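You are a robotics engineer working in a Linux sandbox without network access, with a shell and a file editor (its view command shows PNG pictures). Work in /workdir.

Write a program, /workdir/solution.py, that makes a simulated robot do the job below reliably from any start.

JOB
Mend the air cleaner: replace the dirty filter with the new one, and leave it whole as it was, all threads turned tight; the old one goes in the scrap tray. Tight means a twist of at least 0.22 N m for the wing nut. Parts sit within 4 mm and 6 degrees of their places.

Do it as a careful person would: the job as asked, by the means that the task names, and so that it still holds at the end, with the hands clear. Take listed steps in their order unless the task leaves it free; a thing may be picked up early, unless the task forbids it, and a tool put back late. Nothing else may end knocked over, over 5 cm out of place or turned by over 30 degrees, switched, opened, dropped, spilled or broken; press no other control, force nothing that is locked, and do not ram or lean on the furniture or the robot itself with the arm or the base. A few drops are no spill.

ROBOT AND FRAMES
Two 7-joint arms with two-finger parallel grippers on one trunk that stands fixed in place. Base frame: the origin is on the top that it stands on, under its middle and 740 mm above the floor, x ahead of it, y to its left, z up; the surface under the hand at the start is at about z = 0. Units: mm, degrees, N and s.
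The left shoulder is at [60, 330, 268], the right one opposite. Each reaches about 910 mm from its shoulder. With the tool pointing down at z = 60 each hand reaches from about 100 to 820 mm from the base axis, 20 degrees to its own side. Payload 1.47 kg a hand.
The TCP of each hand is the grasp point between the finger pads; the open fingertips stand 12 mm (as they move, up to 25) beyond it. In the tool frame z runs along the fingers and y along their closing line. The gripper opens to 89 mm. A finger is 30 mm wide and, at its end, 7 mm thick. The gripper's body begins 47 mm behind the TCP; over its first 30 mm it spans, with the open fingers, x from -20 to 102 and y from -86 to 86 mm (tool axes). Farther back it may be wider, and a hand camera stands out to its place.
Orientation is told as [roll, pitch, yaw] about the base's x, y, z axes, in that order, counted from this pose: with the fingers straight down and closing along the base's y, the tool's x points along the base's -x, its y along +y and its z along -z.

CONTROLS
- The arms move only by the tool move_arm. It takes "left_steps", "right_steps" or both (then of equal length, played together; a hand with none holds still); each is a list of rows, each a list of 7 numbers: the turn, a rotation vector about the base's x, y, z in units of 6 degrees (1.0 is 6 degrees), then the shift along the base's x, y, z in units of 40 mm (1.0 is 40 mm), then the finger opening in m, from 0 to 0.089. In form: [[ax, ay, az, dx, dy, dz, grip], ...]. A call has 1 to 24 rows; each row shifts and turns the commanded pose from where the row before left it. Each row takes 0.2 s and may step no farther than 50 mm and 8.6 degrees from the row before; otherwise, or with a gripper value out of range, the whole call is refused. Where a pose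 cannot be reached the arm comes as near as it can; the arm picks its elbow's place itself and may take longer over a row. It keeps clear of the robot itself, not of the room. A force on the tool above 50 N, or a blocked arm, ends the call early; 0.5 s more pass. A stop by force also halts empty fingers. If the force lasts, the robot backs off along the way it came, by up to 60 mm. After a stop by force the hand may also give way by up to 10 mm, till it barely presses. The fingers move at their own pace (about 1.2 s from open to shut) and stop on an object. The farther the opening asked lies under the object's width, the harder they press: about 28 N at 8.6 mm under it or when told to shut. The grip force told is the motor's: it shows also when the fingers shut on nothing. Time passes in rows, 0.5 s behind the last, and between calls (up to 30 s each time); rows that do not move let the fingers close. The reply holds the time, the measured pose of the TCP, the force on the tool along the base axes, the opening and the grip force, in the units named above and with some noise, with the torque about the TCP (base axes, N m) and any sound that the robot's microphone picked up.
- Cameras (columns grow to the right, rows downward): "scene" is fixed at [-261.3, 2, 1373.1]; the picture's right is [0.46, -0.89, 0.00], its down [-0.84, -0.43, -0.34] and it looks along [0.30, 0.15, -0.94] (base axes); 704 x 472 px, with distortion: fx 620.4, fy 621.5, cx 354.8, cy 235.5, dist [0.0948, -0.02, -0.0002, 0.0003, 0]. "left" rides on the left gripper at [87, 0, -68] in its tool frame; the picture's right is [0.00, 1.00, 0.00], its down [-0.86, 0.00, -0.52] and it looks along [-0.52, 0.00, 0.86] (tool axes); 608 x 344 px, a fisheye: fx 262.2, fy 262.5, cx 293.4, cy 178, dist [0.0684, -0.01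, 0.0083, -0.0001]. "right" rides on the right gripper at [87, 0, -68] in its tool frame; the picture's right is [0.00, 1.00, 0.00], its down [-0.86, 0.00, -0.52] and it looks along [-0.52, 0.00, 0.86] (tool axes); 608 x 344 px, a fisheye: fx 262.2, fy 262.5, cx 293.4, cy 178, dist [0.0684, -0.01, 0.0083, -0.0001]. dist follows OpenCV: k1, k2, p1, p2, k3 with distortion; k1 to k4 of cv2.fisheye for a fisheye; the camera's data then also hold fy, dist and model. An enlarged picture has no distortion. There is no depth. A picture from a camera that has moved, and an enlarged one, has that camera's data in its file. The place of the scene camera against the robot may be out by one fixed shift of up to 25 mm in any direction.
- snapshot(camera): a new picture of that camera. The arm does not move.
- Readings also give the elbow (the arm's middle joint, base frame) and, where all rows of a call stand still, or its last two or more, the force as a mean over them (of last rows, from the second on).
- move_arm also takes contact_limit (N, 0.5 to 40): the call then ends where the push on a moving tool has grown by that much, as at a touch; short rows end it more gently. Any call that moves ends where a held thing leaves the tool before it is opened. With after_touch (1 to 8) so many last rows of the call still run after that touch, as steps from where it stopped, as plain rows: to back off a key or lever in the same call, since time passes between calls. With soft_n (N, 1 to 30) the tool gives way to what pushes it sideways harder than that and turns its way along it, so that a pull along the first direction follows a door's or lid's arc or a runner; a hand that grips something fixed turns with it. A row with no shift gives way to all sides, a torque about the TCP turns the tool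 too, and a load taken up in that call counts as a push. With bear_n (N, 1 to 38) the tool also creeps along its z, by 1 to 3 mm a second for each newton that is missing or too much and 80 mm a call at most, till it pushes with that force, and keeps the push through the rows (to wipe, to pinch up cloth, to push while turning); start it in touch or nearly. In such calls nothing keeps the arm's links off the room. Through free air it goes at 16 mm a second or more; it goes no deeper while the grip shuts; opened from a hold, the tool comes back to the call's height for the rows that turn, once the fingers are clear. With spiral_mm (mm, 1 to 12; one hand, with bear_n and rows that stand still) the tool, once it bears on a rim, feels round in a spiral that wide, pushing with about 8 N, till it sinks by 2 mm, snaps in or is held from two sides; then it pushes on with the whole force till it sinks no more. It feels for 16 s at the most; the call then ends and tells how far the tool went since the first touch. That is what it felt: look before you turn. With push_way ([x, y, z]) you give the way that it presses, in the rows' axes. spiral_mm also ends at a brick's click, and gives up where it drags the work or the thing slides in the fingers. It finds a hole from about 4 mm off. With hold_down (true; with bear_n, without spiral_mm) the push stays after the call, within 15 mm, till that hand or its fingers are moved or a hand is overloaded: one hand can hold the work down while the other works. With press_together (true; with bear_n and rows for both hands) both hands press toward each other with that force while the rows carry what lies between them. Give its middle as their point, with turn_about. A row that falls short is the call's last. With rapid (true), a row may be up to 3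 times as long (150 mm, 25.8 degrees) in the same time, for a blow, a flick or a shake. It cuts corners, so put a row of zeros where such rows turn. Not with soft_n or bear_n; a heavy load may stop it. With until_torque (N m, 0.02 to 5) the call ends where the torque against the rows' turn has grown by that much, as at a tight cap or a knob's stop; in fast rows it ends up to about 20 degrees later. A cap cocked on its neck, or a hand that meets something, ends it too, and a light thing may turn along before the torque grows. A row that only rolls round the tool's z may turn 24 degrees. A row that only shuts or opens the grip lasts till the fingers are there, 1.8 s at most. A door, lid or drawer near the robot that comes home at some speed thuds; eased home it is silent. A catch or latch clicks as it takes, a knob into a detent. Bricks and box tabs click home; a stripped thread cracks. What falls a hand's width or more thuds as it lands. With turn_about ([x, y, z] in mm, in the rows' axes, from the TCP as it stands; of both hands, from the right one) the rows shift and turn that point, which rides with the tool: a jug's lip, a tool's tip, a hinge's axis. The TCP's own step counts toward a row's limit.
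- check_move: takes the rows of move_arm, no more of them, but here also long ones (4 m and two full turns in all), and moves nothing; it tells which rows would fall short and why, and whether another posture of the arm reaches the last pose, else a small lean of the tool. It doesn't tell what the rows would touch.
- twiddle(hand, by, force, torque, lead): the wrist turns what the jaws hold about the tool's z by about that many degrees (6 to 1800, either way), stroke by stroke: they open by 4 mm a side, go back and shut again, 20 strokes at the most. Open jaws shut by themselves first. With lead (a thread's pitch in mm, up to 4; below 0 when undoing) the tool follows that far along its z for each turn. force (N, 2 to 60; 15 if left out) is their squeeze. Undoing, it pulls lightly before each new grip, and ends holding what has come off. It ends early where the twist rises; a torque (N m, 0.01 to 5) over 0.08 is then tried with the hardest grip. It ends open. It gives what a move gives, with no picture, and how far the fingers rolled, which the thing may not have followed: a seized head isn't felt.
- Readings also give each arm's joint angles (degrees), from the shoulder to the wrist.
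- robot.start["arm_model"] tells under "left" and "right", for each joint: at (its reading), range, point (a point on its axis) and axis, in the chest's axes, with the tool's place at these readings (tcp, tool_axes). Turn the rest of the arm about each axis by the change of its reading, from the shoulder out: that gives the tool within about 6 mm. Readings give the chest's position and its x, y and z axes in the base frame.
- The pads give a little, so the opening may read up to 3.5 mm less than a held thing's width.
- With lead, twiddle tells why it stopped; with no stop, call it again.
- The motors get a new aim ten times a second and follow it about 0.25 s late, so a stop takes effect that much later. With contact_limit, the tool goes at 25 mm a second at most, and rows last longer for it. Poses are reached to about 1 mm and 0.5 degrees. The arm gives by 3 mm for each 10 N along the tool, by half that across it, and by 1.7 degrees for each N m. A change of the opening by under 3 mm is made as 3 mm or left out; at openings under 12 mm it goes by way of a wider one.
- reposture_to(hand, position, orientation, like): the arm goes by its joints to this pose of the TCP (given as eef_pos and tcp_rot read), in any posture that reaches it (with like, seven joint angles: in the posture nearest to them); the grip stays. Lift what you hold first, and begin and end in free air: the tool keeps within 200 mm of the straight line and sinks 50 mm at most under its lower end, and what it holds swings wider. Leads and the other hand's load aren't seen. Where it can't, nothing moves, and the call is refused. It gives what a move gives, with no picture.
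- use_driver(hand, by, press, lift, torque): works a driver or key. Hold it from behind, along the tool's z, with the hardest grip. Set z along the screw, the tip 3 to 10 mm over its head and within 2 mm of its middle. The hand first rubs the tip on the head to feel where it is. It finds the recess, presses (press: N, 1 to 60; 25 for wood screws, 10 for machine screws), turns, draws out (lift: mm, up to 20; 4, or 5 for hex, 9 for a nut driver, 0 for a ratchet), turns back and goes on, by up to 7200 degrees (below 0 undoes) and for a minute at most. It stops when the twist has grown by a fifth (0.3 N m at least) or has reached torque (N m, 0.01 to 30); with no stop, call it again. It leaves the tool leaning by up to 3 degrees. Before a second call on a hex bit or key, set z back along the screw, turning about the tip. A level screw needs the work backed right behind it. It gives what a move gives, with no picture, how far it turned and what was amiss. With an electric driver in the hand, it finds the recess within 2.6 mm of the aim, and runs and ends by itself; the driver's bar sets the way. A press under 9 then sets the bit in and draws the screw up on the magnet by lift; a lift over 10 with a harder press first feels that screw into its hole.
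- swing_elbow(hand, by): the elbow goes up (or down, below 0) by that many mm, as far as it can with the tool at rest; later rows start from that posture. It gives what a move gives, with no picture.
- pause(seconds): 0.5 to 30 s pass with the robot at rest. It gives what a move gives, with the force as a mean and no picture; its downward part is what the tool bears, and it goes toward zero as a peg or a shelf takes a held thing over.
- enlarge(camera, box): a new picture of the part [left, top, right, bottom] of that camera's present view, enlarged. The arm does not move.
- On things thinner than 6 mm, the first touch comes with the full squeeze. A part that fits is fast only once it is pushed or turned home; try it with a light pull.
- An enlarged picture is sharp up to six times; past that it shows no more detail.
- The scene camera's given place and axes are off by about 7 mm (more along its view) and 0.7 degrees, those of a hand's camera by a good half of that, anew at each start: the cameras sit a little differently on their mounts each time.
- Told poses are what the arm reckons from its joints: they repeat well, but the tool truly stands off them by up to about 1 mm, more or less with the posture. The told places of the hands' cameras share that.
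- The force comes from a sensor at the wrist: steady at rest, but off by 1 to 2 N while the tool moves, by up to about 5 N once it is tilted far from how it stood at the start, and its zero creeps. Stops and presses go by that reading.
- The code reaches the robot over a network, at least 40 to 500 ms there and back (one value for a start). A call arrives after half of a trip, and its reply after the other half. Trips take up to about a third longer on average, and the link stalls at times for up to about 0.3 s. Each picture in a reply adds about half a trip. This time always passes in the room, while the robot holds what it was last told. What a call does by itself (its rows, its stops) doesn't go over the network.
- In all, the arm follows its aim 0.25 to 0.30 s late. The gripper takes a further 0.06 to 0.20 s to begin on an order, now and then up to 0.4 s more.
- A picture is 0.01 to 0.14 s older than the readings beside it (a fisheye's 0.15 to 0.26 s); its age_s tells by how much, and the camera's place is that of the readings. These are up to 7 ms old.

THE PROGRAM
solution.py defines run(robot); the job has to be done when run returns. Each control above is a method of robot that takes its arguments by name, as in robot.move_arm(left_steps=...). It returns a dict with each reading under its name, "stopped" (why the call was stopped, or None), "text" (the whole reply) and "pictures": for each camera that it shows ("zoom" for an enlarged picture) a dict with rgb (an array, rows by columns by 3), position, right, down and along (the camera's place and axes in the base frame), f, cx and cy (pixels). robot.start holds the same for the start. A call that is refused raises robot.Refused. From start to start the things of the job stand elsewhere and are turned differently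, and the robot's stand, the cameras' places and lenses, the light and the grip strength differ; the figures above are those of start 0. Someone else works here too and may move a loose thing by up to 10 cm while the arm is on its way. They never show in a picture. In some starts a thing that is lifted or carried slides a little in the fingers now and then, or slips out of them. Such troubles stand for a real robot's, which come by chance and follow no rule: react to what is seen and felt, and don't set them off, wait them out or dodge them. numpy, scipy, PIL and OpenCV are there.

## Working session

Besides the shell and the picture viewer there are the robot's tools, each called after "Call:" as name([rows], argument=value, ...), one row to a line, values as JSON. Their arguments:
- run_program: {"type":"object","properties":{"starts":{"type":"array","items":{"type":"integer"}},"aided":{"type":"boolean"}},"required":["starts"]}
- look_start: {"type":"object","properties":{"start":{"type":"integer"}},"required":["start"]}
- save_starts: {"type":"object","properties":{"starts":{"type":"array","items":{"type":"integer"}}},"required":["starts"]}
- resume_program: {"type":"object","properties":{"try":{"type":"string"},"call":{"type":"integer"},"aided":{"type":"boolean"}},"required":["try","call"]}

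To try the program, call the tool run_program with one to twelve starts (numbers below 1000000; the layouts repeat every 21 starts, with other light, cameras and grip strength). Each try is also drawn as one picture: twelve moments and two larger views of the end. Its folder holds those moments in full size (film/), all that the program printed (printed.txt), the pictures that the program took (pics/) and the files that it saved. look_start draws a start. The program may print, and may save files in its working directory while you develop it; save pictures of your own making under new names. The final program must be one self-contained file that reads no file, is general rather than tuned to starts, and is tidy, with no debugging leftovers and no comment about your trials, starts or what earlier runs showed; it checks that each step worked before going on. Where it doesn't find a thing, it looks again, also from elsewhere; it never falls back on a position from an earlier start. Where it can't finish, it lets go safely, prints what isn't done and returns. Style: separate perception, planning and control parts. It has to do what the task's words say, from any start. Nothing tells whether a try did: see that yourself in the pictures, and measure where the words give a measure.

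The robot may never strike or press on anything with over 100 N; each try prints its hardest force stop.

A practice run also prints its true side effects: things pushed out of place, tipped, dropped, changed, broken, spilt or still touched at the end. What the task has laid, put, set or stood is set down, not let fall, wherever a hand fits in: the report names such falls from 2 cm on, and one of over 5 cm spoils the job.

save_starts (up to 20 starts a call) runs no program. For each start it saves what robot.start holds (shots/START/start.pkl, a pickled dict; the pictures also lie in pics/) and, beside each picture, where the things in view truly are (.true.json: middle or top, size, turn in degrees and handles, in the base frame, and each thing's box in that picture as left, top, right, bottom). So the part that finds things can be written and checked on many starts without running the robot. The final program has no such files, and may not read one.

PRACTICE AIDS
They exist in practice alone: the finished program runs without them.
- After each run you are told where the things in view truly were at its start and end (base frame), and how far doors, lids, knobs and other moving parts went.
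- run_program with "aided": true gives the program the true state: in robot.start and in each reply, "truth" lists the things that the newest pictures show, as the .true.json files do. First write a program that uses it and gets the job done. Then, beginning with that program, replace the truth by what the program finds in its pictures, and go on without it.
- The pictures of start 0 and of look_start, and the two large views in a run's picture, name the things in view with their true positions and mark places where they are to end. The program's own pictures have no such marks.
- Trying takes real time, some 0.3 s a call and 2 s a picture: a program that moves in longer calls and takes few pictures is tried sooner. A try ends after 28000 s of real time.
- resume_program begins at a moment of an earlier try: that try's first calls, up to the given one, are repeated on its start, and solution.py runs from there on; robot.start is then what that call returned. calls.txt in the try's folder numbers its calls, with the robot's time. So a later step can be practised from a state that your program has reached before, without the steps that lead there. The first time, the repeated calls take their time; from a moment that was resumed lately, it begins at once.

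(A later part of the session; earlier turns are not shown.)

```bash
cd /workdir; cat src/a_geometry.py src/b_shapes.py
```

```text
"""Change the filter of an air cleaner with a two-armed robot.

The right hand undoes the wing nut, lays nut, washer and lid on the table and puts the
dirty filter in the scrap tray.  The left hand seats the new filter.  The right hand then
rebuilds the cleaner and tightens the nut.  Every part is found with the hand cameras just
before it is taken, watched while it is carried and measured again once it is let go.

Units are mm, degrees, N and N m; places are in the robot's base frame.
"""
import cv2
import numpy as np
from scipy.optimize import least_squares
from scipy.spatial.transform import Rotation

# ======================================================================================
# Geometry
# ======================================================================================

UP = np.array([0.0, 0.0, 1.0])
FINGERS_DOWN = np.diag([-1.0, 1.0, -1.0])


def turn(vector):
    """Rotation matrix of a rotation vector in degrees."""
    return Rotation.from_rotvec(np.asarray(vector, float), degrees=True).as_matrix()


def turn_vector(matrix):
    return Rotation.from_matrix(matrix).as_rotvec(degrees=True)


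def turn_between(a, b):
    """The shortest rotation that takes unit vector a to unit vector b."""
    axis = np.cross(a, b)
    sine = np.linalg.norm(axis)
    return turn(axis / max(sine, 1e-9) * np.degrees(np.arctan2(sine, a @ b)))


def wrap(angle, period=360.0):
    return (angle + period / 2) % period - period / 2


def heading(vector):
    return np.degrees(np.arctan2(vector[1], vector[0]))


def toward(angle):
    return np.array([np.cos(np.radians(angle)), np.sin(np.radians(angle)), 0.0])


def apart(a, b):
    """Distance between two places as seen from above."""
    return float(np.hypot(a[0] - b[0], a[1] - b[1]))


class Pose:
    """A rigid placement: position p and rotation matrix r."""

    def __init__(self, p, r=np.eye(3)):
        self.p, self.r = np.array(p, float), np.array(r, float)

    def __matmul__(self, other):
        return Pose(self.apply(other.p), self.r @ other.r)

    def apply(self, points):
        return np.asarray(points, float) @ self.r.T + self.p

    def local(self, points):
        return (np.asarray(points, float) - self.p) @ self.r

    def inverse(self):
        return Pose(-self.p @ self.r, self.r.T)

    def nudged(self, step):
        """Shifted by step[:3] and turned about its own origin by step[3:]."""
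        return Pose(self.p + step[:3], turn(step[3:]) @ self.r)

    def raised(self, height):
        return Pose(self.p + height * UP, self.r)

    def at_height(self, z):
        return self.raised(z - self.p[2])

    @property
    def axis(self):
        return self.r[:, 2]

    @property
    def tilt(self):
        return float(np.degrees(np.arccos(np.clip(self.r[2, 2], -1, 1))))


def upright(place, yaw=0.0):
    return Pose(place, turn(yaw * UP))


def tool_down(place, yaw):
    return Pose(place, turn(yaw * UP) @ FINGERS_DOWN)


# ======================================================================================
# Perception: what the things look like
# ======================================================================================

class Shape:
    """A thing in its own frame, with the origin under its middle.

    lines are its sharp edges, skin is a cloud of points over its surface, and solid tells
    which points it hides.  colour bounds log(red/green) and log(green/blue) at the patch
    points, counted from the table's colour so that the light and the camera's cast drop
    out.  period is the turn after which it looks the same, or None if it is round.
    """

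    def __init__(self, name, lines, skin, solid=None, patch=None, colour=None, period=None):
        self.name, self.skin, self.solid = name, skin, solid
        self.patch, self.colour, self.period = patch, colour, period
        spacing = sum(length_along(line)[-1] for line in lines) / 600
        points, ahead = (np.vstack([spread(line, spacing, 24, lead) for line in lines]) for lead in (0.01, 0.02))
        self.points, self.tangents = points, (ahead - points) / 0.01
        self.radius = float(np.hypot(points[:, 0], points[:, 1]).max())
        self.height = float(points[:, 2].max())

    def middle(self, pose):
        return pose.apply(UP * self.height / 2)


def length_along(line):
    return np.r_[0, np.cumsum(np.linalg.norm(np.diff(line, axis=0), axis=1))]


def spread(line, spacing, least=2, lead=0.0):
    """Points at even steps along a polyline."""
    along = length_along(line)
    marks = np.linspace(0, along[-1], max(int(along[-1] / spacing), least), endpoint=False) + lead
    return np.column_stack([np.interp(marks, along, column) for column in np.transpose(line)])


def ring(radius, z, count=180):
    angles = np.linspace(0, 2 * np.pi, count + 1)
    return np.column_stack([radius * np.cos(angles), radius * np.sin(angles), np.full(count + 1, z)])


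def grid(half, step, first=(1, 0, 0), second=(0, 1, 0)):
    """Points that fill a square, or a box of half sizes (a, b), spanned by two directions."""
    a, b = (np.arange(-(size // step), size // step + 1) * step for size in np.broadcast_to(half, 2))
    return (a[:, None, None] * np.asarray(first, float) + b[:, None] * np.asarray(second, float)).reshape(-1, 3)


def region(polygon, per_mm=5):
    """A test of whether points (a, b) lie in a polygon of the positive quadrant."""
    corners = np.round(np.array(polygon) * per_mm).astype(np.int32) + 1
    mask = np.zeros(corners.max(axis=0)[::-1] + 2, np.uint8)
    mask = cv2.erode(cv2.fillPoly(mask, [corners], 1), np.ones((3, 3), np.uint8)) > 0

    def inside(a, b):
        rows = np.clip(b * per_mm + 1.5, 0, mask.shape[0] - 1).astype(int)
        return mask[rows, np.clip(a * per_mm + 1.5, 0, mask.shape[1] - 1).astype(int)]
    return inside


def lathe(profile):
    """The skin and the solid of a body turned from a closed profile of (radius, height)."""
    inside = region(profile)
    circles = [*profile, *spread([*profile, profile[0]], 4)]
    skin = np.vstack([ring(radius, z, int(1.6 * radius) + 4) for radius, z in circles])
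    return skin, lambda p: inside(np.hypot(p[..., 0], p[..., 1]), p[..., 2])


def make_pan():
    profile = [(0, 0), (0, STUD_TOP), (3, STUD_TOP), (3, 25), (42.5, 25), (42.5, 15), (92.5, 15), (92.5, 59),
               (95.5, 59), (95.5, 0)]
    return Shape("pan", [ring(92.5, 59), ring(95.5, 59)], *lathe(profile))


def make_filter(name, colour):
    rings = [ring(r, z) for r, z in ((70, 50), (47.5, 50), (70, 46), (47.5, 46), (70, 0))]
    return Shape(name, rings, *lathe([(47.5, 0), (70, 0), (70, 50), (47.5, 50)]), ring(59, 50, 16), colour)


def make_lid():
    edges = [(4, 31), (22, 31), (24, 29), (77.2, 14), (96.8, 13), (99.8, 9.5), (99.8, 0)]
    profile = edges[:3] + [(24, 13), (96.8, 13), (99.8, 9.5), (99.8, 0), (4, 0)]
    return Shape("lid", [ring(r, z) for r, z in edges], *lathe(profile), ring(60, 14, 16),
                 ((-0.5, -0.1), (-0.7, -0.18)))


def make_washer():
    edges = [(3.5, 7.4), (5, 9), (13.75, 8.7), (13.9, 0)]
    profile = [(3.5, 0), (3.5, 7.4), (5, 9), (13.5, 9), (13.9, 8.4), (13.9, 0)]
    return Shape("washer", [ring(r, z) for r, z in edges], *lathe(profile), ring(9.5, 9, 8),
                 ((0.3, 2.0), (-0.2, 0.5)))


def make_nut():
    """The wings stand along x."""
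    wing = np.array([(7.6, 2.7), (12, 3.4), (22.2, 11.9), (22.7, 13), (22.75, 21.6), (21, 23.8),
                     (15.2, 23.9), (6, 11.8)])
    lines = [ring(3.3, 12), ring(7.5, 12), ring(7.8, 0.3)]
    for side in (-1, 1):
        lines += [np.column_stack([side * wing[:, 0], np.full(len(wing), y), wing[:, 1]]) for y in (-1.9, 1.9)]
    in_wing, (_, in_hub) = region(wing), lathe([(3.35, 0), (7.7, 0), (7.5, 12), (3.35, 12)])

    def solid(p):
        return in_hub(p) | (np.abs(p[..., 1]) < 1.8) & in_wing(np.abs(p[..., 0]), p[..., 2])
    return Shape("wing nut", lines, np.vstack([spread(line, 2) for line in lines]), solid, period=180)


def make_tray():
    corner = ring(15, 40, 40)
    rim = np.vstack([corner[10 * k:10 * k + 11] + toward(45 + 90 * k) * 90 * np.sqrt(2) for k in range(4)])
    outline = np.vstack([rim, rim[:1]])
    skin = np.vstack([spread(outline, 3), spread(outline * [0.96, 0.96, 1], 3), grid(96, 4) + TRAY_FLOOR * UP])
    return Shape("scrap tray", [outline], skin, None, rim[::3] * [0.88, 0.88, 0.6],
                 ((0.25, 2.0), (-0.6, 0.0)), period=90)


def make_leaflet():
    """A card folded like a roof; the printed side looks along -x."""
    face = np.array([(-96, -210, 0), (-96, 210, 0), (53, 210, 263), (53, -210, 263), (-96, -210, 0)], float)
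    skin = grid((96, 212), 4)
    skin[:, 2] = np.interp(skin[:, 0], [-96, 53, 96], [0, 263, 0])
    border = [(149 * k - 96, y, 263 * k) for k in (0.05, 0.35, 0.65) for y in (-195, -100, 0, 100, 195)]
    return Shape("leaflet", [face], skin, None, np.array(border), ((-0.4, -0.05), (-0.6, -0.12)), period=360)


STUD_TOP = 105.0
TRAY_FLOOR = 4.0
NEW_FILTER = make_filter("new filter", ((0.3, 2.0), (0.1, 3.0)))
DIRTY_FILTER = make_filter("dirty filter", ((-0.12, 0.28), (-0.3, 0.25)))
PAN, LID, WASHER, NUT = make_pan(), make_lid(), make_washer(), make_nut()
TRAY, LEAFLET = make_tray(), make_leaflet()

# Height of each part's underside in the whole cleaner.
SEAT = {NEW_FILTER: 15.0, DIRTY_FILTER: 15.0, LID: 55.2, WASHER: 86.0, NUT: 94.9}
```

```bash
cd /workdir; cat src/c_vision.py
```

```text
# ======================================================================================
# Perception: pictures and model fitting
# ======================================================================================

def fingertip_reach(gap):
    """How far the fingertips stand beyond the TCP at an opening."""
    return float(np.interp(gap, [0, 20, 40, 60, 89], [24.3, 25.2, 24.1, 21.1, 12.0]))


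class Lens:
    """The mapping from a camera's own frame to a picture's pixels."""

    def __init__(self, picture):
        self.focal = np.array([picture["f"], picture.get("fy", picture["f"])])
        self.centre = np.array([picture["cx"], picture["cy"]])
        self.fisheye = picture["dist"] if picture.get("model") == "fisheye" else None
        self.size = np.array(np.shape(picture["rgb"])[1::-1])

    def project(self, local):
        if self.fisheye is None:
            return self.centre + self.focal * local[..., :2] / np.maximum(local[..., 2:], 1e-3)
        off_axis = np.maximum(np.hypot(local[..., 0], local[..., 1]), 1e-9)
        angle = np.minimum(np.arctan2(off_axis, local[..., 2]), 1.5)
        bent = angle * np.polyval([*self.fisheye[::-1], 1.0], angle ** 2)
        return self.centre + self.focal * local[..., :2] * (bent / off_axis)[..., None]

    def shows(self, pixels):
        inside = np.all((pixels > 3) & (pixels < self.size - 4), axis=-1)
        if self.fisheye is not None:
            inside &= np.linalg.norm((pixels - self.centre) / self.focal, axis=-1) < 1.1
        return inside


def told_pose(picture):
    axes = np.column_stack([picture["right"], picture["down"], picture["along"]])
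    return Pose(picture["position"], Rotation.from_matrix(axes).as_matrix())


class Camera:
    """A hand camera with what is learned about it: its error on the mount, the table's colour."""

    def __init__(self, picture, tool):
        self.lens, self.mount = Lens(picture), tool.inverse() @ told_pose(picture)
        self.correction = Pose(np.zeros(3))
        self.calibrated = False
        self.table_colour = np.array([0.2, 0.35])

    def box_around(self, point, half, tool):
        """The part of the picture that shows half mm round a point, or None if that is most of it."""
        local = (tool @ self.mount @ self.correction).local(point)
        radius = max(self.lens.focal[0] * np.arctan(half / np.linalg.norm(local)), 45)
        if radius > 150:
            return None
        middle = np.clip(self.lens.project(local), radius, self.lens.size - 1 - radius)
        return [int(edge) for edge in (*middle - radius, *middle + radius)]

    def learn_table_colour(self, views):
        """Take the middle one of the wooden tones in the views."""
        chroma = np.vstack([view.chroma[::3, ::3].reshape(-1, 2) for view in views])
        wooden = np.all((chroma > [0.0, 0.2]) & (chroma < [0.45, 0.65]), axis=1)
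        if wooden.mean() > 0.03:
            self.table_colour = np.median(chroma[wooden], axis=0)

    def calibrate(self, shape, guess, views):
        """Find the error on the mount from views of a level thing at a known height.

        Gives the thing's pose, or None and no change if the views do not agree on one.
        """
        before, step = self.correction, np.zeros(6)
        sightings = [examine(shape, guess, view, 25) for view in views]
        for _ in range(3):
            seen = [view.pose.local(sighting.pose.p) for view, sighting in zip(views, sightings)]

            def misses(unknowns):
                correction, place = Pose(np.zeros(3)).nudged(unknowns[:6]), [*unknowns[6:], guess.p[2]]
                gaps = [(view.told @ correction).apply(point) - place for view, point in zip(views, seen)]
                return np.r_[np.ravel(gaps), 0.3 * unknowns[:6] / [4, 4, 4, 0.4, 0.4, 0.4]]
            solution = least_squares(misses, np.r_[step, guess.p[:2]])
            step, guess = solution.x[:6], upright([*solution.x[6:], guess.p[2]])
            self.correction = Pose(np.zeros(3)).nudged(step)
            sightings = [fit(shape, guess, view, LEVEL) for view in views]
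        self.calibrated = all(sighting.quality > SURE and np.linalg.norm(sighting.pose.p - guess.p) < 1.5
                              for sighting in sightings)
        if not self.calibrated:
            self.correction = before
        return guess if self.calibrated else None


class View:
    """A picture, with the camera and the hand as they stood when it was taken."""

    DIRECTIONS = 8
    SIGHT_STEPS = np.r_[0.8:12:0.8, 12:60:2, 60:200:5]

    def __init__(self, picture, camera, tool, gap):
        self.camera, self.tool, self.gap = camera, tool, gap
        self.lens, self.told = Lens(picture), told_pose(picture)
        rgb = cv2.GaussianBlur(np.asarray(picture["rgb"], np.float32), (0, 0), 1.0)
        self.image = 150 * ((rgb + 4) / np.percentile(rgb + 4, 70)) ** 0.7
        self.chroma = -np.diff(np.log(rgb + 4), axis=2)
        self._edge_distance = None

    @property
    def pose(self):
        return self.told @ self.camera.correction

    def project(self, points):
        return self.lens.project(self.pose.local(points))

    def pixels_per_mm(self, point):
        return self.lens.focal[0] / np.linalg.norm(point - self.pose.p)

    def index(self, pixels):
        cells = np.clip(pixels + 0.5, 0, self.lens.size - 1).astype(int)
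        return cells[..., 1], cells[..., 0]

    def has_colour(self, points, bounds):
        pixels = self.project(points)
        chroma = self.chroma[self.index(pixels)] - self.camera.table_colour
        low, high = np.transpose(bounds)
        return np.all((chroma > low) & (chroma < high), axis=-1) & self.lens.shows(pixels)

    def in_fingers(self, points):
        x, y, z = np.moveaxis(self.tool.local(points), -1, 0)
        behind_pad = np.abs(y) - self.gap / 2
        return ((np.abs(x) < 16) & (z < fingertip_reach(self.gap) + 0.5)
                & (behind_pad > -0.3) & (behind_pad < 10 + 0.4 * np.maximum(25 - z, 0)))

    def visible_edges(self, shape, pose, fingers=True):
        """The edge points of a placed shape that the camera can see, and their directions."""
        points = pose.apply(shape.points)
        sight = self.pose.p - points
        sight /= np.linalg.norm(sight, axis=1, keepdims=True)
        rays = points[:, None] + sight[:, None] * self.SIGHT_STEPS[:, None]
        hidden = shape.solid(pose.local(rays)) if shape.solid else np.zeros(rays.shape[:2], bool)
        if fingers:
            hidden |= self.in_fingers(rays)
        seen = ~hidden.any(axis=1)
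        return shape.points[seen], shape.tangents[seen]

    def outline(self, points, tangents):
        """Pixels of edge points and the unit normals of the edges there."""
        pixels = self.project(points)
        normals = (self.project(points + 0.1 * tangents) - pixels)[..., ::-1] * [1, -1]
        return pixels, normals / np.maximum(np.linalg.norm(normals, axis=-1, keepdims=True), 1e-9)

    def edges_near(self, pixels, normals, sigma):
        """For each pixel, the way along its normal to the nearby edges and how sure that is."""
        span = np.arange(-int(2.5 * sigma + 3), int(2.5 * sigma + 4), dtype=float)
        profiles = 0
        for aside in (-1.5, 0, 1.5):
            start = pixels + aside * normals[:, ::-1] * [1, -1]
            across = (start[:, None] + span[:, None] * normals[:, None]).astype(np.float32)
            profiles = profiles + cv2.remap(self.image, across, None, cv2.INTER_LINEAR,
                                            borderMode=cv2.BORDER_REPLICATE) / 3
        slope = np.linalg.norm(profiles[:, 2:] - profiles[:, :-2], axis=-1) / 2
        before, here, after = slope[:, :-2], slope[:, 1:-1], slope[:, 2:]
        peak = (here > before) & (here >= after)
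        offsets = span[2:-2] + peak * 0.5 * (before - after) / np.minimum(before - 2 * here + after, -1e-6)
        votes = peak * here ** 2 / (here ** 2 + 9.0) * np.exp(-0.5 * (offsets / sigma) ** 2)
        total = votes.sum(axis=1) * self.lens.shows(pixels)
        return (votes * offsets).sum(axis=1) / (votes.sum(axis=1) + 1e-9), total

    def edge_distance(self, pixels, normals):
        """Pixels from each point to the nearest edge that runs about the same way."""
        if self._edge_distance is None:
            across, down = (cv2.Sobel(self.image, -1, *order) for order in ((1, 0), (0, 1)))
            strongest = np.argmax(across ** 2 + down ** 2, axis=2)[..., None]
            across, down = (np.take_along_axis(g, strongest, 2)[..., 0] for g in (across, down))
            edges = cv2.Canny(across.astype(np.int16), down.astype(np.int16), 16, 32, L2gradient=True) > 0
            way = np.degrees(np.arctan2(down, across))
            self._edge_distance = np.stack([
                cv2.distanceTransform(np.uint8(~(edges & (np.abs(wrap(way - angle, 180)) < 22))), cv2.DIST_L2, 3)
                for angle in np.arange(0, 180, 180 / self.DIRECTIONS)])
        direction = np.round(np.arctan2(normals[..., 1], normals[..., 0]) / np.pi * self.DIRECTIONS)
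        return self._edge_distance[(direction.astype(int) % self.DIRECTIONS, *self.index(pixels))]


class Sighting:
    """A fitted pose; quality is the share of the shape's visible edges that the picture bears out."""

    def __init__(self, pose, quality):
        self.pose, self.quality = pose, quality


# How far a fit may move a pose: shift along x, y, z and turn about x, y, z.
RESTING = np.array([30, 30, 0.02, 0.02, 0.02, 30])
LEVEL = np.array([30, 30, 30, 0.02, 0.02, 30])
FREE = np.array([30, 30, 30, 15, 15, 15])

# Qualities from which a sighting is worth a closer look, and from which it is believed.
LIKELY, SURE = 0.3, 0.42


def fit(shape, pose, view, freedom, reach=4.0):
    """Pull a shape onto the picture's edges, from a pose that is right to about reach pixels."""
    step, quality = np.zeros(6), 0.0
    for round_, sigma in enumerate(np.r_[np.geomspace(max(reach, 1.5), 1.3, 9), 1.3, 1.3]):
        now = pose.nudged(step)
        if round_ % 4 == 0:
            points, tangents = view.visible_edges(shape, now)
            if len(points) < 20:
                break
        pixels, normals = view.outline(now.apply(points), tangents @ now.r.T)
        offsets, votes = view.edges_near(pixels, normals, sigma)
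        quality = np.minimum(votes, 1).sum() / max(view.lens.shows(pixels).sum(), 0.7 * len(pixels))
        slopes = np.column_stack([
            ((view.project(pose.nudged(step + 0.01 * unit).apply(points)) - pixels) * normals).sum(axis=1) / 0.01
            for unit in np.eye(6)])
        weighted = slopes.T * (votes / (votes + 0.25)) / (2 * sigma) ** 2
        step += np.linalg.solve(weighted @ slopes + np.diag(freedom ** -2.0),
                                weighted @ offsets - step / freedom ** 2)
    found = pose.nudged(step)
    return Sighting(found, quality * colour_share(shape, view, found.apply))


def colour_share(shape, view, place):
    """A factor up to 1 for how well the colour fits; place puts the patch points in the room."""
    if shape.colour is None:
        return 1.0
    return np.clip(view.has_colour(place(shape.patch), shape.colour).mean(axis=-1) / 0.5, 0.1, 1)


def search(shape, view, poses, shifts, step, freedom, keep=5):
    """Try each pose with each shift (step mm apart), fit the likeliest; sightings, best first."""
    guesses = []
    for pose in poses:
        points, tangents = view.visible_edges(shape, pose, fingers=False)
        pick = np.linspace(0, len(points) - 1, 70).astype(int)
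        placed = pose.apply(points[pick]) + shifts[:, None]
        pixels, normals = view.outline(placed, tangents[pick] @ pose.r.T)
        slack = max(step * view.pixels_per_mm(pose.p), 2.5)
        hits = np.clip(1 - view.edge_distance(pixels, normals) / slack, 0, 1)
        scores = np.where(view.lens.shows(pixels), hits, 0.1).mean(axis=1)
        scores *= colour_share(shape, view, lambda patch: pose.apply(patch) + shifts[:, None])
        for _ in range(3):
            best = int(np.argmax(scores))
            guesses.append((scores[best], Pose(pose.p + shifts[best], pose.r), slack))
            scores[np.linalg.norm(shifts - shifts[best], axis=1) < 2.5 * step] = -1
    guesses.sort(key=lambda guess: -guess[0])
    sightings = [fit(shape, pose, view, freedom, slack) for _, pose, slack in guesses[:keep]]
    return sorted(sightings, key=lambda sighting: -sighting.quality)


def turned(shape, pose, step):
    """The pose turned about the vertical in steps, through all that the shape can show."""
    return [pose.nudged(np.r_[0, 0, 0, 0, 0, yaw]) for yaw in np.arange(0, shape.period or step, step)]


def level_if_it_fits(shape, sighting, view):
    """Fit tilt and height too, and keep the tilt only where the picture insists on it."""
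    free = fit(shape, sighting.pose, view, FREE, 5)
    yaw = heading(turn_between(free.pose.axis, UP) @ free.pose.r[:, 0])
    starts = (shape.middle(free.pose) - UP * shape.height / 2, sighting.pose.p)
    level = max((fit(shape, upright(start, yaw), view, LEVEL) for start in starts), key=lambda other: other.quality)
    insists = free.pose.tilt > (1.5 if shape.radius > 30 else 4) and free.quality > level.quality + 0.05
    return free if insists else level


def slid_onto(pose, view, point, normal, most=3.0):
    """The pose moved along the line of sight, where a picture is least sure, onto a plane close by."""
    sight = (pose.p - view.pose.p) / np.linalg.norm(pose.p - view.pose.p)
    way = normal @ (point - pose.p) / (normal @ sight)
    return Pose(pose.p + way * sight, pose.r) if abs(way) < most else pose


def examine(shape, guess, view, half=14):
    """The best sighting of a thing that lies within half mm of a guess."""
    step = max(shape.radius / 30, 1.5)
    best = search(shape, view, turned(shape, guess, 10), grid(half, step), step, LEVEL)[0]
    return level_if_it_fits(shape, best, view)


def examine_held(shape, guess, view):
    """The best sighting of a thing in the fingers, where it may have slid or swung between the pads."""
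    across, closing, along = view.tool.r.T
    pads = view.tool.apply(15 * UP)
    swings = [Pose(pads + turn(angle * closing) @ (guess.p - pads), turn(angle * closing) @ guess.r)
              for angle in (0, -10, 10, -20, 20)]
    sightings = search(shape, view, swings, grid(12, 1.5, across, along), 1.5, FREE)
    best = max([fit(shape, guess, view, FREE, 6), *sightings], key=lambda sighting: sighting.quality)
    best = level_if_it_fits(shape, best, view)
    if shape.radius < 30:
        best.pose = slid_onto(best.pose, view, guess.p, across)
    return best


def sweep(shape, view, poses, shifts, step):
    """Sightings, best first, among those of the shifted poses whose middle the view shows."""
    shifts = shifts[view.lens.shows(view.project(shape.middle(poses[0]) + shifts))]
    return search(shape, view, poses, shifts, step, RESTING) if len(shifts) else []


def survey_for(shape, views, z, step, yaws=(0,)):
    """Sightings of a thing that stands at height z anywhere before the robot, rated by all the views."""
    poses, shifts = [upright([0, 0, z], yaw) for yaw in yaws], grid((290, 520), step) + [320, 170, 0]
    sightings = [sighting for view in views for sighting in sweep(shape, view, poses, shifts, step)[:2]]
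    for sighting in sightings:
        qualities = [fit(shape, sighting.pose, view, RESTING, 6).quality for view in views
                     if view.lens.shows(view.project(sighting.pose.apply(shape.points))).mean() > 0.6]
        sighting.quality = sum(qualities) / (len(qualities) + 0.4)
    return sorted((sighting for sighting in sightings if sighting.quality > LIKELY), key=lambda found: -found.quality)
```

```bash
cd /workdir; cat src/d_planning.py src/e_control.py
```

```text
# ======================================================================================
# Planning
# ======================================================================================

class Arm:
    """The reach of one arm, in polar terms about its base.

    A polar pose is (azimuth, radius, z, twist, lean about x, lean about y).  The twist is
    the hand's turn against the arm, 0 with the camera on the far side.
    """

    AZIMUTH, RADIUS, Z, TWIST = range(4)
    NEAREST, FARTHEST, MOST_TWIST = 200.0, 780.0, 155.0

    def __init__(self, readings, side):
        model = readings["arm_model"][side]
        chest = Pose(readings["chest position"], np.transpose(readings["chest axes"]))
        self.zero, self.limits = np.array(model["at"]), np.transpose(model["range"])
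        self.pivots, self.axes = chest.apply(model["point"]), model["axis"] @ chest.r.T
        self.tool = chest @ Pose(model["tcp"], Rotation.from_matrix(np.transpose(model["tool_axes"])).as_matrix())
        self.base = self.pivots[0] * [1, 1, 0]

    def forward(self, joints):
        pose = self.tool
        for pivot, rotation in zip(self.pivots[::-1], turn(self.axes * (joints - self.zero)[:, None])[::-1]):
            pose = Pose(pivot - rotation @ pivot, rotation) @ pose
        return pose

    def posture(self, pose, swivel=0.0):
        """Joint angles for a pose with the elbow up and the upper arm swivelled by so much."""
        azimuth, _, _, twist = self.polar(pose)[:4]
        sign = np.sign(self.axes[0, 2])
        seed = np.clip([sign * azimuth, -10, swivel, 130, 0, 55, -sign * twist], *self.limits * 0.99)

        def misses(joints):
            reached = self.forward(joints)
            return np.r_[reached.p - pose.p, 5 * turn_vector(reached.r @ pose.r.T), joints[2] - swivel]
        return least_squares(misses, seed, bounds=self.limits, max_nfev=40).x

    def polar(self, pose):
        lean = turn_between(-UP, pose.axis)
        azimuth = heading(pose.p - self.base)
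        twist = wrap(heading(lean.T @ pose.r[:, 0]) - azimuth)
        return np.array([azimuth, apart(pose.p, self.base), pose.p[2], twist, *turn_vector(lean)[:2]])

    def pose(self, azimuth, radius, z, twist, lean_x=0.0, lean_y=0.0):
        down = tool_down(self.base + radius * toward(azimuth) + z * UP, twist + azimuth - 180)
        return down.nudged(np.r_[0, 0, 0, lean_x, lean_y, 0])


class Grip:
    """How a part is taken: where the TCP stands in its frame, the opening before, the gap after."""

    def __init__(self, radius, height, opening, gap, yaws=range(0, 360, 10)):
        self.height, self.opening, self.gap = height, opening, gap
        sides = {radius, -radius}
        self.tools = [tool_down(side * toward(yaw + 90) + height * UP, yaw) for yaw in yaws for side in sides]


FILTER_WALL = Grip(57.5, 54, 35, 24)
NUT_TIPS, NUT_FLATS = Grip(0, 27.5, 58, 45.8, (90, 270)), Grip(0, 28.5, 58, 14.5, (0, 180))
GRIPS = {NEW_FILTER: FILTER_WALL, DIRTY_FILTER: FILTER_WALL, LID: Grip(0, 42.5, 62, 48),
         WASHER: Grip(0, 27, 42, 25.8), NUT: NUT_TIPS}


def bulk(gap, load=None, hold=None):
    """Points over the underside of the hand and of what it holds, in the tool's frame."""
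    tip = fingertip_reach(gap)
    finger = [(0, 0), (7, 0), (12, 17), (17, 42), (28, 54), (42, 63)]
    parts = [[(x, side * (gap / 2 + out), tip - back) for x in (-15, -5, 5, 15) for side in (-1, 1) for out, back in finger],
             grid((42, 21), 10.5) + [60, 0, -47], grid((20, 70), 10) - 60 * UP, ring(55, -77, 30), ring(80, -170, 40)]
    if load is not None:
        disc = grid(load.radius, 12)
        disc = np.vstack([disc[np.linalg.norm(disc, axis=1) < load.radius], ring(load.radius, 0, 48)])
        parts += [hold.apply(disc), hold.apply(disc + load.height * UP)]
    return np.vstack(parts)


class Layout:
    """What is known to stand where, and where the table was seen bare."""

    CELL, CORNER, SIZE = 2.0, np.array([-300.0, -700.0]), (600, 850)
    POST_RADIUS = 68.0

    def __init__(self, posts):
        self.posts = np.array(posts)
        self.things = {}
        self.floor = grid((450, 750), 10) + [300, 150, 0]
        self.bare = np.zeros(len(self.floor), bool)
        self.far_corner = np.full(2, np.inf)

    def note_bare(self, view):
        self.bare |= view.has_colour(self.floor, ((-0.08, 0.08), (-0.1, 0.1)))
        table = self.floor[self.room() > 25]
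        if len(table):
            self.far_corner = table[:, :2].max(axis=0)

    def room(self):
        """For each floor point, the radius of the bare table round it."""
        bare = cv2.medianBlur(np.uint8(self.bare).reshape(91, 151), 3)
        return 10 * cv2.distanceTransform(np.pad(bare, 1), cv2.DIST_L2, 5)[1:-1, 1:-1].ravel()

    def relief(self, margin, without=None):
        """A function that gives the height of the tallest thing within margin of points."""
        def cells(points):
            index = np.clip((points[..., :2] - self.CORNER) / self.CELL + 0.5, 0, np.subtract(self.SIZE, 1))
            return tuple(np.moveaxis(index.astype(int), -1, 0))
        heights = np.zeros(self.SIZE, np.float32)
        for shape, pose in self.things.items():
            if shape is not without:
                skin = pose.apply(shape.skin)
                np.maximum.at(heights, cells(skin), skin[:, 2])
        width = 2 * int(round(margin / self.CELL)) + 1
        heights = cv2.dilate(heights, cv2.getStructuringElement(cv2.MORPH_ELLIPSE, (width, width)))
        return lambda points: heights[cells(points)]

    def on_stud(self, pose):
        return PAN in self.things and apart(pose.p, self.things[PAN].p) < 3 and pose.tilt < 10 and pose.p[2] < STUD_TOP

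    def rested(self, part, pose, view):
        """A small part's sighting, made surer by knowing what it must rest on."""
        if part.radius > 30 or pose.tilt > 1:
            return pose
        if self.on_stud(pose):
            return slid_onto(pose, view, self.things[PAN].p, view.tool.r[:, 0])
        return slid_onto(pose, view, np.zeros(3), UP)

    def crowding(self, points):
        """How far points come too near the robot's posts, or pass the table's far sides, where a wall may be."""
        nearest = np.linalg.norm(points[:, None, :2] - self.posts[:, :2], axis=-1).min()
        return max(self.POST_RADIUS + 15 - nearest, (points[:, :2] - self.far_corner).max(), 0)


def best_tool_pose(arm, layout, poses, body, now, without=None):
    """Of some tool poses, the one that leaves the hand most room and is easiest to reach, or None."""
    polar = np.array([arm.polar(pose) for pose in poses])
    radius, twist = polar[:, Arm.RADIUS], polar[:, Arm.TWIST]
    points = np.array([pose.apply(body) for pose in poses])
    cost = (0.03 * np.abs(radius - 380) + np.maximum(245 - radius, 0) + 0.03 * np.abs(twist - arm.polar(now)[Arm.TWIST])
            + 0.3 * np.maximum(np.abs(twist) - 105, 0)
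            + [2 * layout.crowding(cloud) for cloud in points])
    for margin, price in ((2, 1000), (6, 60), (14, 20), (28, 6)):
        cost += price * np.any(layout.relief(margin, without)(points) > points[..., 2] + 1, axis=1)
    cost += 1000 * ((radius < Arm.NEAREST) | (radius > Arm.FARTHEST) | (np.abs(twist) > Arm.MOST_TWIST))
    return poses[int(np.argmin(cost))] if cost.min() < 1000 else None


def lowest_clear(pose, body, relief):
    """The lowest TCP height over a pose's place at which the body stays above the relief."""
    points = pose.apply(body)
    return pose.p[2] + float((relief(points) - points[:, 2]).max())


def polar_ways(first, last):
    """Smooth ways from one polar pose to another: the direct one and some that bend inward."""
    change = np.abs(last - first)
    for lead, bend in [(0.5, 0)] + [(lead, bend) for lead in (0, 0.5, 1) for bend in (-360, -240, -120)]:
        if -bend > 12 * change[Arm.AZIMUTH]:
            continue
        control = (first + last) / 2
        control[Arm.AZIMUTH] = first[Arm.AZIMUTH] + lead * (last - first)[Arm.AZIMUTH]
        control[Arm.RADIUS] += bend
        count = max(change[Arm.AZIMUTH] / 3, (change[Arm.RADIUS] - bend) / 20, change[Arm.TWIST:].max() / 6)
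        share = np.linspace(0, 1, int(count) + 2)[:, None]
        way = (1 - share) ** 2 * first + 2 * share * (1 - share) * control + share ** 2 * last
        if way[:, Arm.RADIUS].min() > min(first[Arm.RADIUS], last[Arm.RADIUS], 240) - 1:
            yield way, -0.03 * bend


def plan_route(arm, layout, start, goal, body, headroom):
    """Poses that swing the hand about its base to a goal, no higher than it takes to clear everything."""
    reliefs, routes = [(layout.relief(16), 0), (layout.relief(6), 45)], []
    for way, detour in polar_ways(arm.polar(start), arm.polar(goal)):
        poses = [arm.pose(*polar) for polar in way]
        along = length_along(np.array([pose.p[:2] for pose in poses]))
        cost = detour + 0.08 * along[-1] + 5 * max(layout.crowding(pose.apply(body)) for pose in poses)
        for relief, price in reliefs:
            needed = np.array([lowest_clear(pose, body, relief) + headroom for pose in poses])
            needed[[0, -1]] = np.maximum(needed[[0, -1]], [start.p[2], goal.p[2]])
            heights = np.maximum((needed - np.abs(along[:, None] - along)).max(axis=1), min(start.p[2], goal.p[2]))
            routes.append((cost + price + (heights.mean() + heights.max()) / 2, poses, heights))
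    _, poses, heights = min(routes, key=lambda route: route[0])
    return [pose.at_height(z) for pose, z in zip(poses, heights)] + [goal]


def choose_parking(arm, layout, work, parts):
    """Roomy places on the bare table for some parts, the biggest first; None if there are none."""
    floor, room, places = layout.floor, layout.room(), {}
    radius = np.linalg.norm(floor - arm.base, axis=1)
    way = np.linalg.norm(floor - work, axis=1)
    for margin in (40, 70, 100):
        room = np.where(layout.relief(margin)(floor) > 0.8 * margin + 30, np.minimum(room, margin), room)
    for part in sorted(parts, key=lambda shape: -shape.radius):
        spare = np.where((radius > 260) & (radius < 620), room - part.radius, -1)
        best = int(np.argmax(np.minimum(spare, 55) - 0.02 * way))
        if spare[best] < 0:
            return None
        places[part] = floor[best]
        room = np.minimum(room, np.linalg.norm(floor - floor[best], axis=1) - part.radius)
    return places


# ======================================================================================
# Control: one hand
# ======================================================================================

class Setback(Exception):
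    """A step went wrong in a way that another try may mend."""


class Failure(Exception):
    """The job cannot be finished."""


class Link:
    """The robot's controls and its latest readings."""

    def __init__(self, robot):
        self.robot, self.readings = robot, dict(robot.start)

    def call(self, control, **arguments):
        try:
            reply = getattr(self.robot, control)(**arguments)
        except self.robot.Refused as reason:
            raise Setback(f"the robot refused {control}: {reason}") from reason
        self.readings.update(reply)
        return reply


class Hand:
    """An arm with its gripper and camera.

    aim is the pose last commanded, load the part in the fingers and hold that part's pose in
    the tool's frame.
    """

    ROWS_PER_CALL = 24
    GIVE = np.array([0.15, 0.15, 0.3])

    def __init__(self, link, side):
        self.link, self.side = link, side
        self.arm = Arm(link.readings, side)
        self.camera = Camera(link.readings["pictures"][side], self.pose)
        self.aim, self.opening = self.pose, 0.0 if self.reading("gripper_force") > 10 else self.gap
        self.load = self.hold = None
        self.idle_force = np.zeros(3)

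    def reading(self, name):
        return self.link.readings[f"{self.side}_{name}"]

    @property
    def pose(self):
        turned_by = Rotation.from_euler("xyz", self.reading("tcp_rot"), degrees=True).as_matrix()
        return Pose(self.reading("eef_pos"), turned_by @ FINGERS_DOWN)

    @property
    def gap(self):
        return self.reading("finger_gap")

    @property
    def twist(self):
        return self.arm.polar(self.aim)[Arm.TWIST]

    @property
    def body(self):
        return bulk(self.gap, self.load, self.hold)

    @property
    def load_pose(self):
        return self.pose @ self.hold

    def play(self, steps, **options):
        """Run steps of (shift, turn), one to a row; tells whether the robot ended them early."""
        for first in range(0, len(steps), self.ROWS_PER_CALL):
            batch = np.array(steps[first:first + self.ROWS_PER_CALL], float)
            rows = np.column_stack([batch[:, 3:] / 6, batch[:, :3] / 40, np.full(len(batch), self.opening / 1000)])
            stopped = self.link.call("move_arm", **{f"{self.side}_steps": rows.tolist()}, **options)["stopped"]
            for step in batch:
                self.aim = self.aim.nudged(step)
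            if stopped and "contact_limit" in options:
                way = batch[0, :3] / np.linalg.norm(batch[0, :3])
                self.aim = Pose(self.aim.p + way * (way @ (self.pose.p - self.aim.p)), self.aim.r)
            elif stopped or "bear_n" in options:
                self.aim = self.pose
            if self.load is not None and self.gap < GRIPS[self.load].gap - 12:
                raise Setback(f"the {self.load.name} left the fingers")
            if stopped:
                return True
        return False

    def follow(self, poses, step=35.0, **options):
        steps, start = [], self.aim
        for goal in poses:
            change = np.r_[goal.p - start.p, turn_vector(goal.r @ start.r.T)]
            rows = max(np.linalg.norm(change[:3]) / step, np.linalg.norm(change[3:]) / 8)
            if np.abs(change).max() > 0.05:
                steps += [change / np.ceil(rows)] * int(np.ceil(rows))
                start = goal
        return self.play(steps, **options)

    def move(self, *poses, step=35.0):
        """Go through some poses in free air."""
        stopped = self.follow(poses, step)
        astray = self.aim.inverse() @ self.pose
        if np.linalg.norm(astray.p) > 1.0 or np.linalg.norm(turn_vector(astray.r)) > 0.8:
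            self.aim = self.pose
        if stopped or np.linalg.norm(self.pose.p - poses[-1].p) > 6:
            raise Setback(f"the {self.side} hand did not get where it was sent")

    def feel(self, goal, step=1.5, force=3.0):
        """Go slowly toward a pose; tells whether a touch ended the way."""
        return self.follow([goal], step, contact_limit=force)

    def settle(self, goal):
        """Come down to a pose from just above, steering out what the joints' friction leaves."""
        self.move(goal.raised(9), step=15)
        for gain in (0, 0.9, 0.7):
            self.play([np.r_[gain * (goal.p - self.pose.p)[:2], -3, 0, 0, 0]])

    def roll(self, angle, rate=22.5, **options):
        """Turn about the fingers' direction, anticlockwise from above for a positive angle."""
        rows = max(int(np.ceil(abs(angle) / rate)), 1)
        return self.play([np.r_[0, 0, 0, -self.aim.axis * angle / rows]] * rows, **options)

    def stand(self, rows=3, **options):
        return self.play([np.zeros(6)] * rows, **options)

    def push(self):
        """The mean force on the resting tool, counted from what it bore in free air."""
        self.stand()
        return np.array(self.reading("contact_force")) - self.idle_force

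    def ease(self):
        """Give way to what pushes the tool until hardly any force is left."""
        for _ in range(3):
            force = self.push()
            if np.linalg.norm(force) < 1.5:
                break
            self.play([np.r_[force * self.GIVE, 0, 0, 0]])

    def set_opening(self, opening):
        if abs(opening - self.opening) > 1:
            self.opening = opening
            self.stand(1)

    def let_go(self, opening):
        self.load = self.hold = None
        self.set_opening(opening)

    def straighten(self, slack=35.0):
        """Bring a swivelled elbow back up, in hops short enough for the tool to stay near its place."""
        for _ in range(8):
            swivel = self.reading("joint angles")[2]
            if abs(swivel) < slack:
                return
            slack, pose = 12.0, self.aim
            like = self.arm.posture(pose, swivel - np.clip(swivel, -25, 25))
            angles = Rotation.from_matrix(pose.r @ FINGERS_DOWN).as_euler("xyz", degrees=True)
            try:
                self.link.call("reposture_to", hand=self.side, position=pose.p.tolist(),
                               orientation=angles.tolist(), like=like.tolist())
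            except Setback:
                return

    def look(self, point=None, half=None):
        """A view from the hand's camera, enlarged round a point if one is given."""
        self.link.call("pause", seconds=0.5)
        self.idle_force = np.array(self.reading("contact_force"))
        box = None if point is None else self.camera.box_around(point, half, self.pose)
        if box is None:
            picture = self.link.call("snapshot", camera=self.side)["pictures"][self.side]
        else:
            picture = self.link.call("enlarge", camera=self.side, box=box)["pictures"]["zoom"]
        return View(picture, self.camera, self.pose, self.gap)
```

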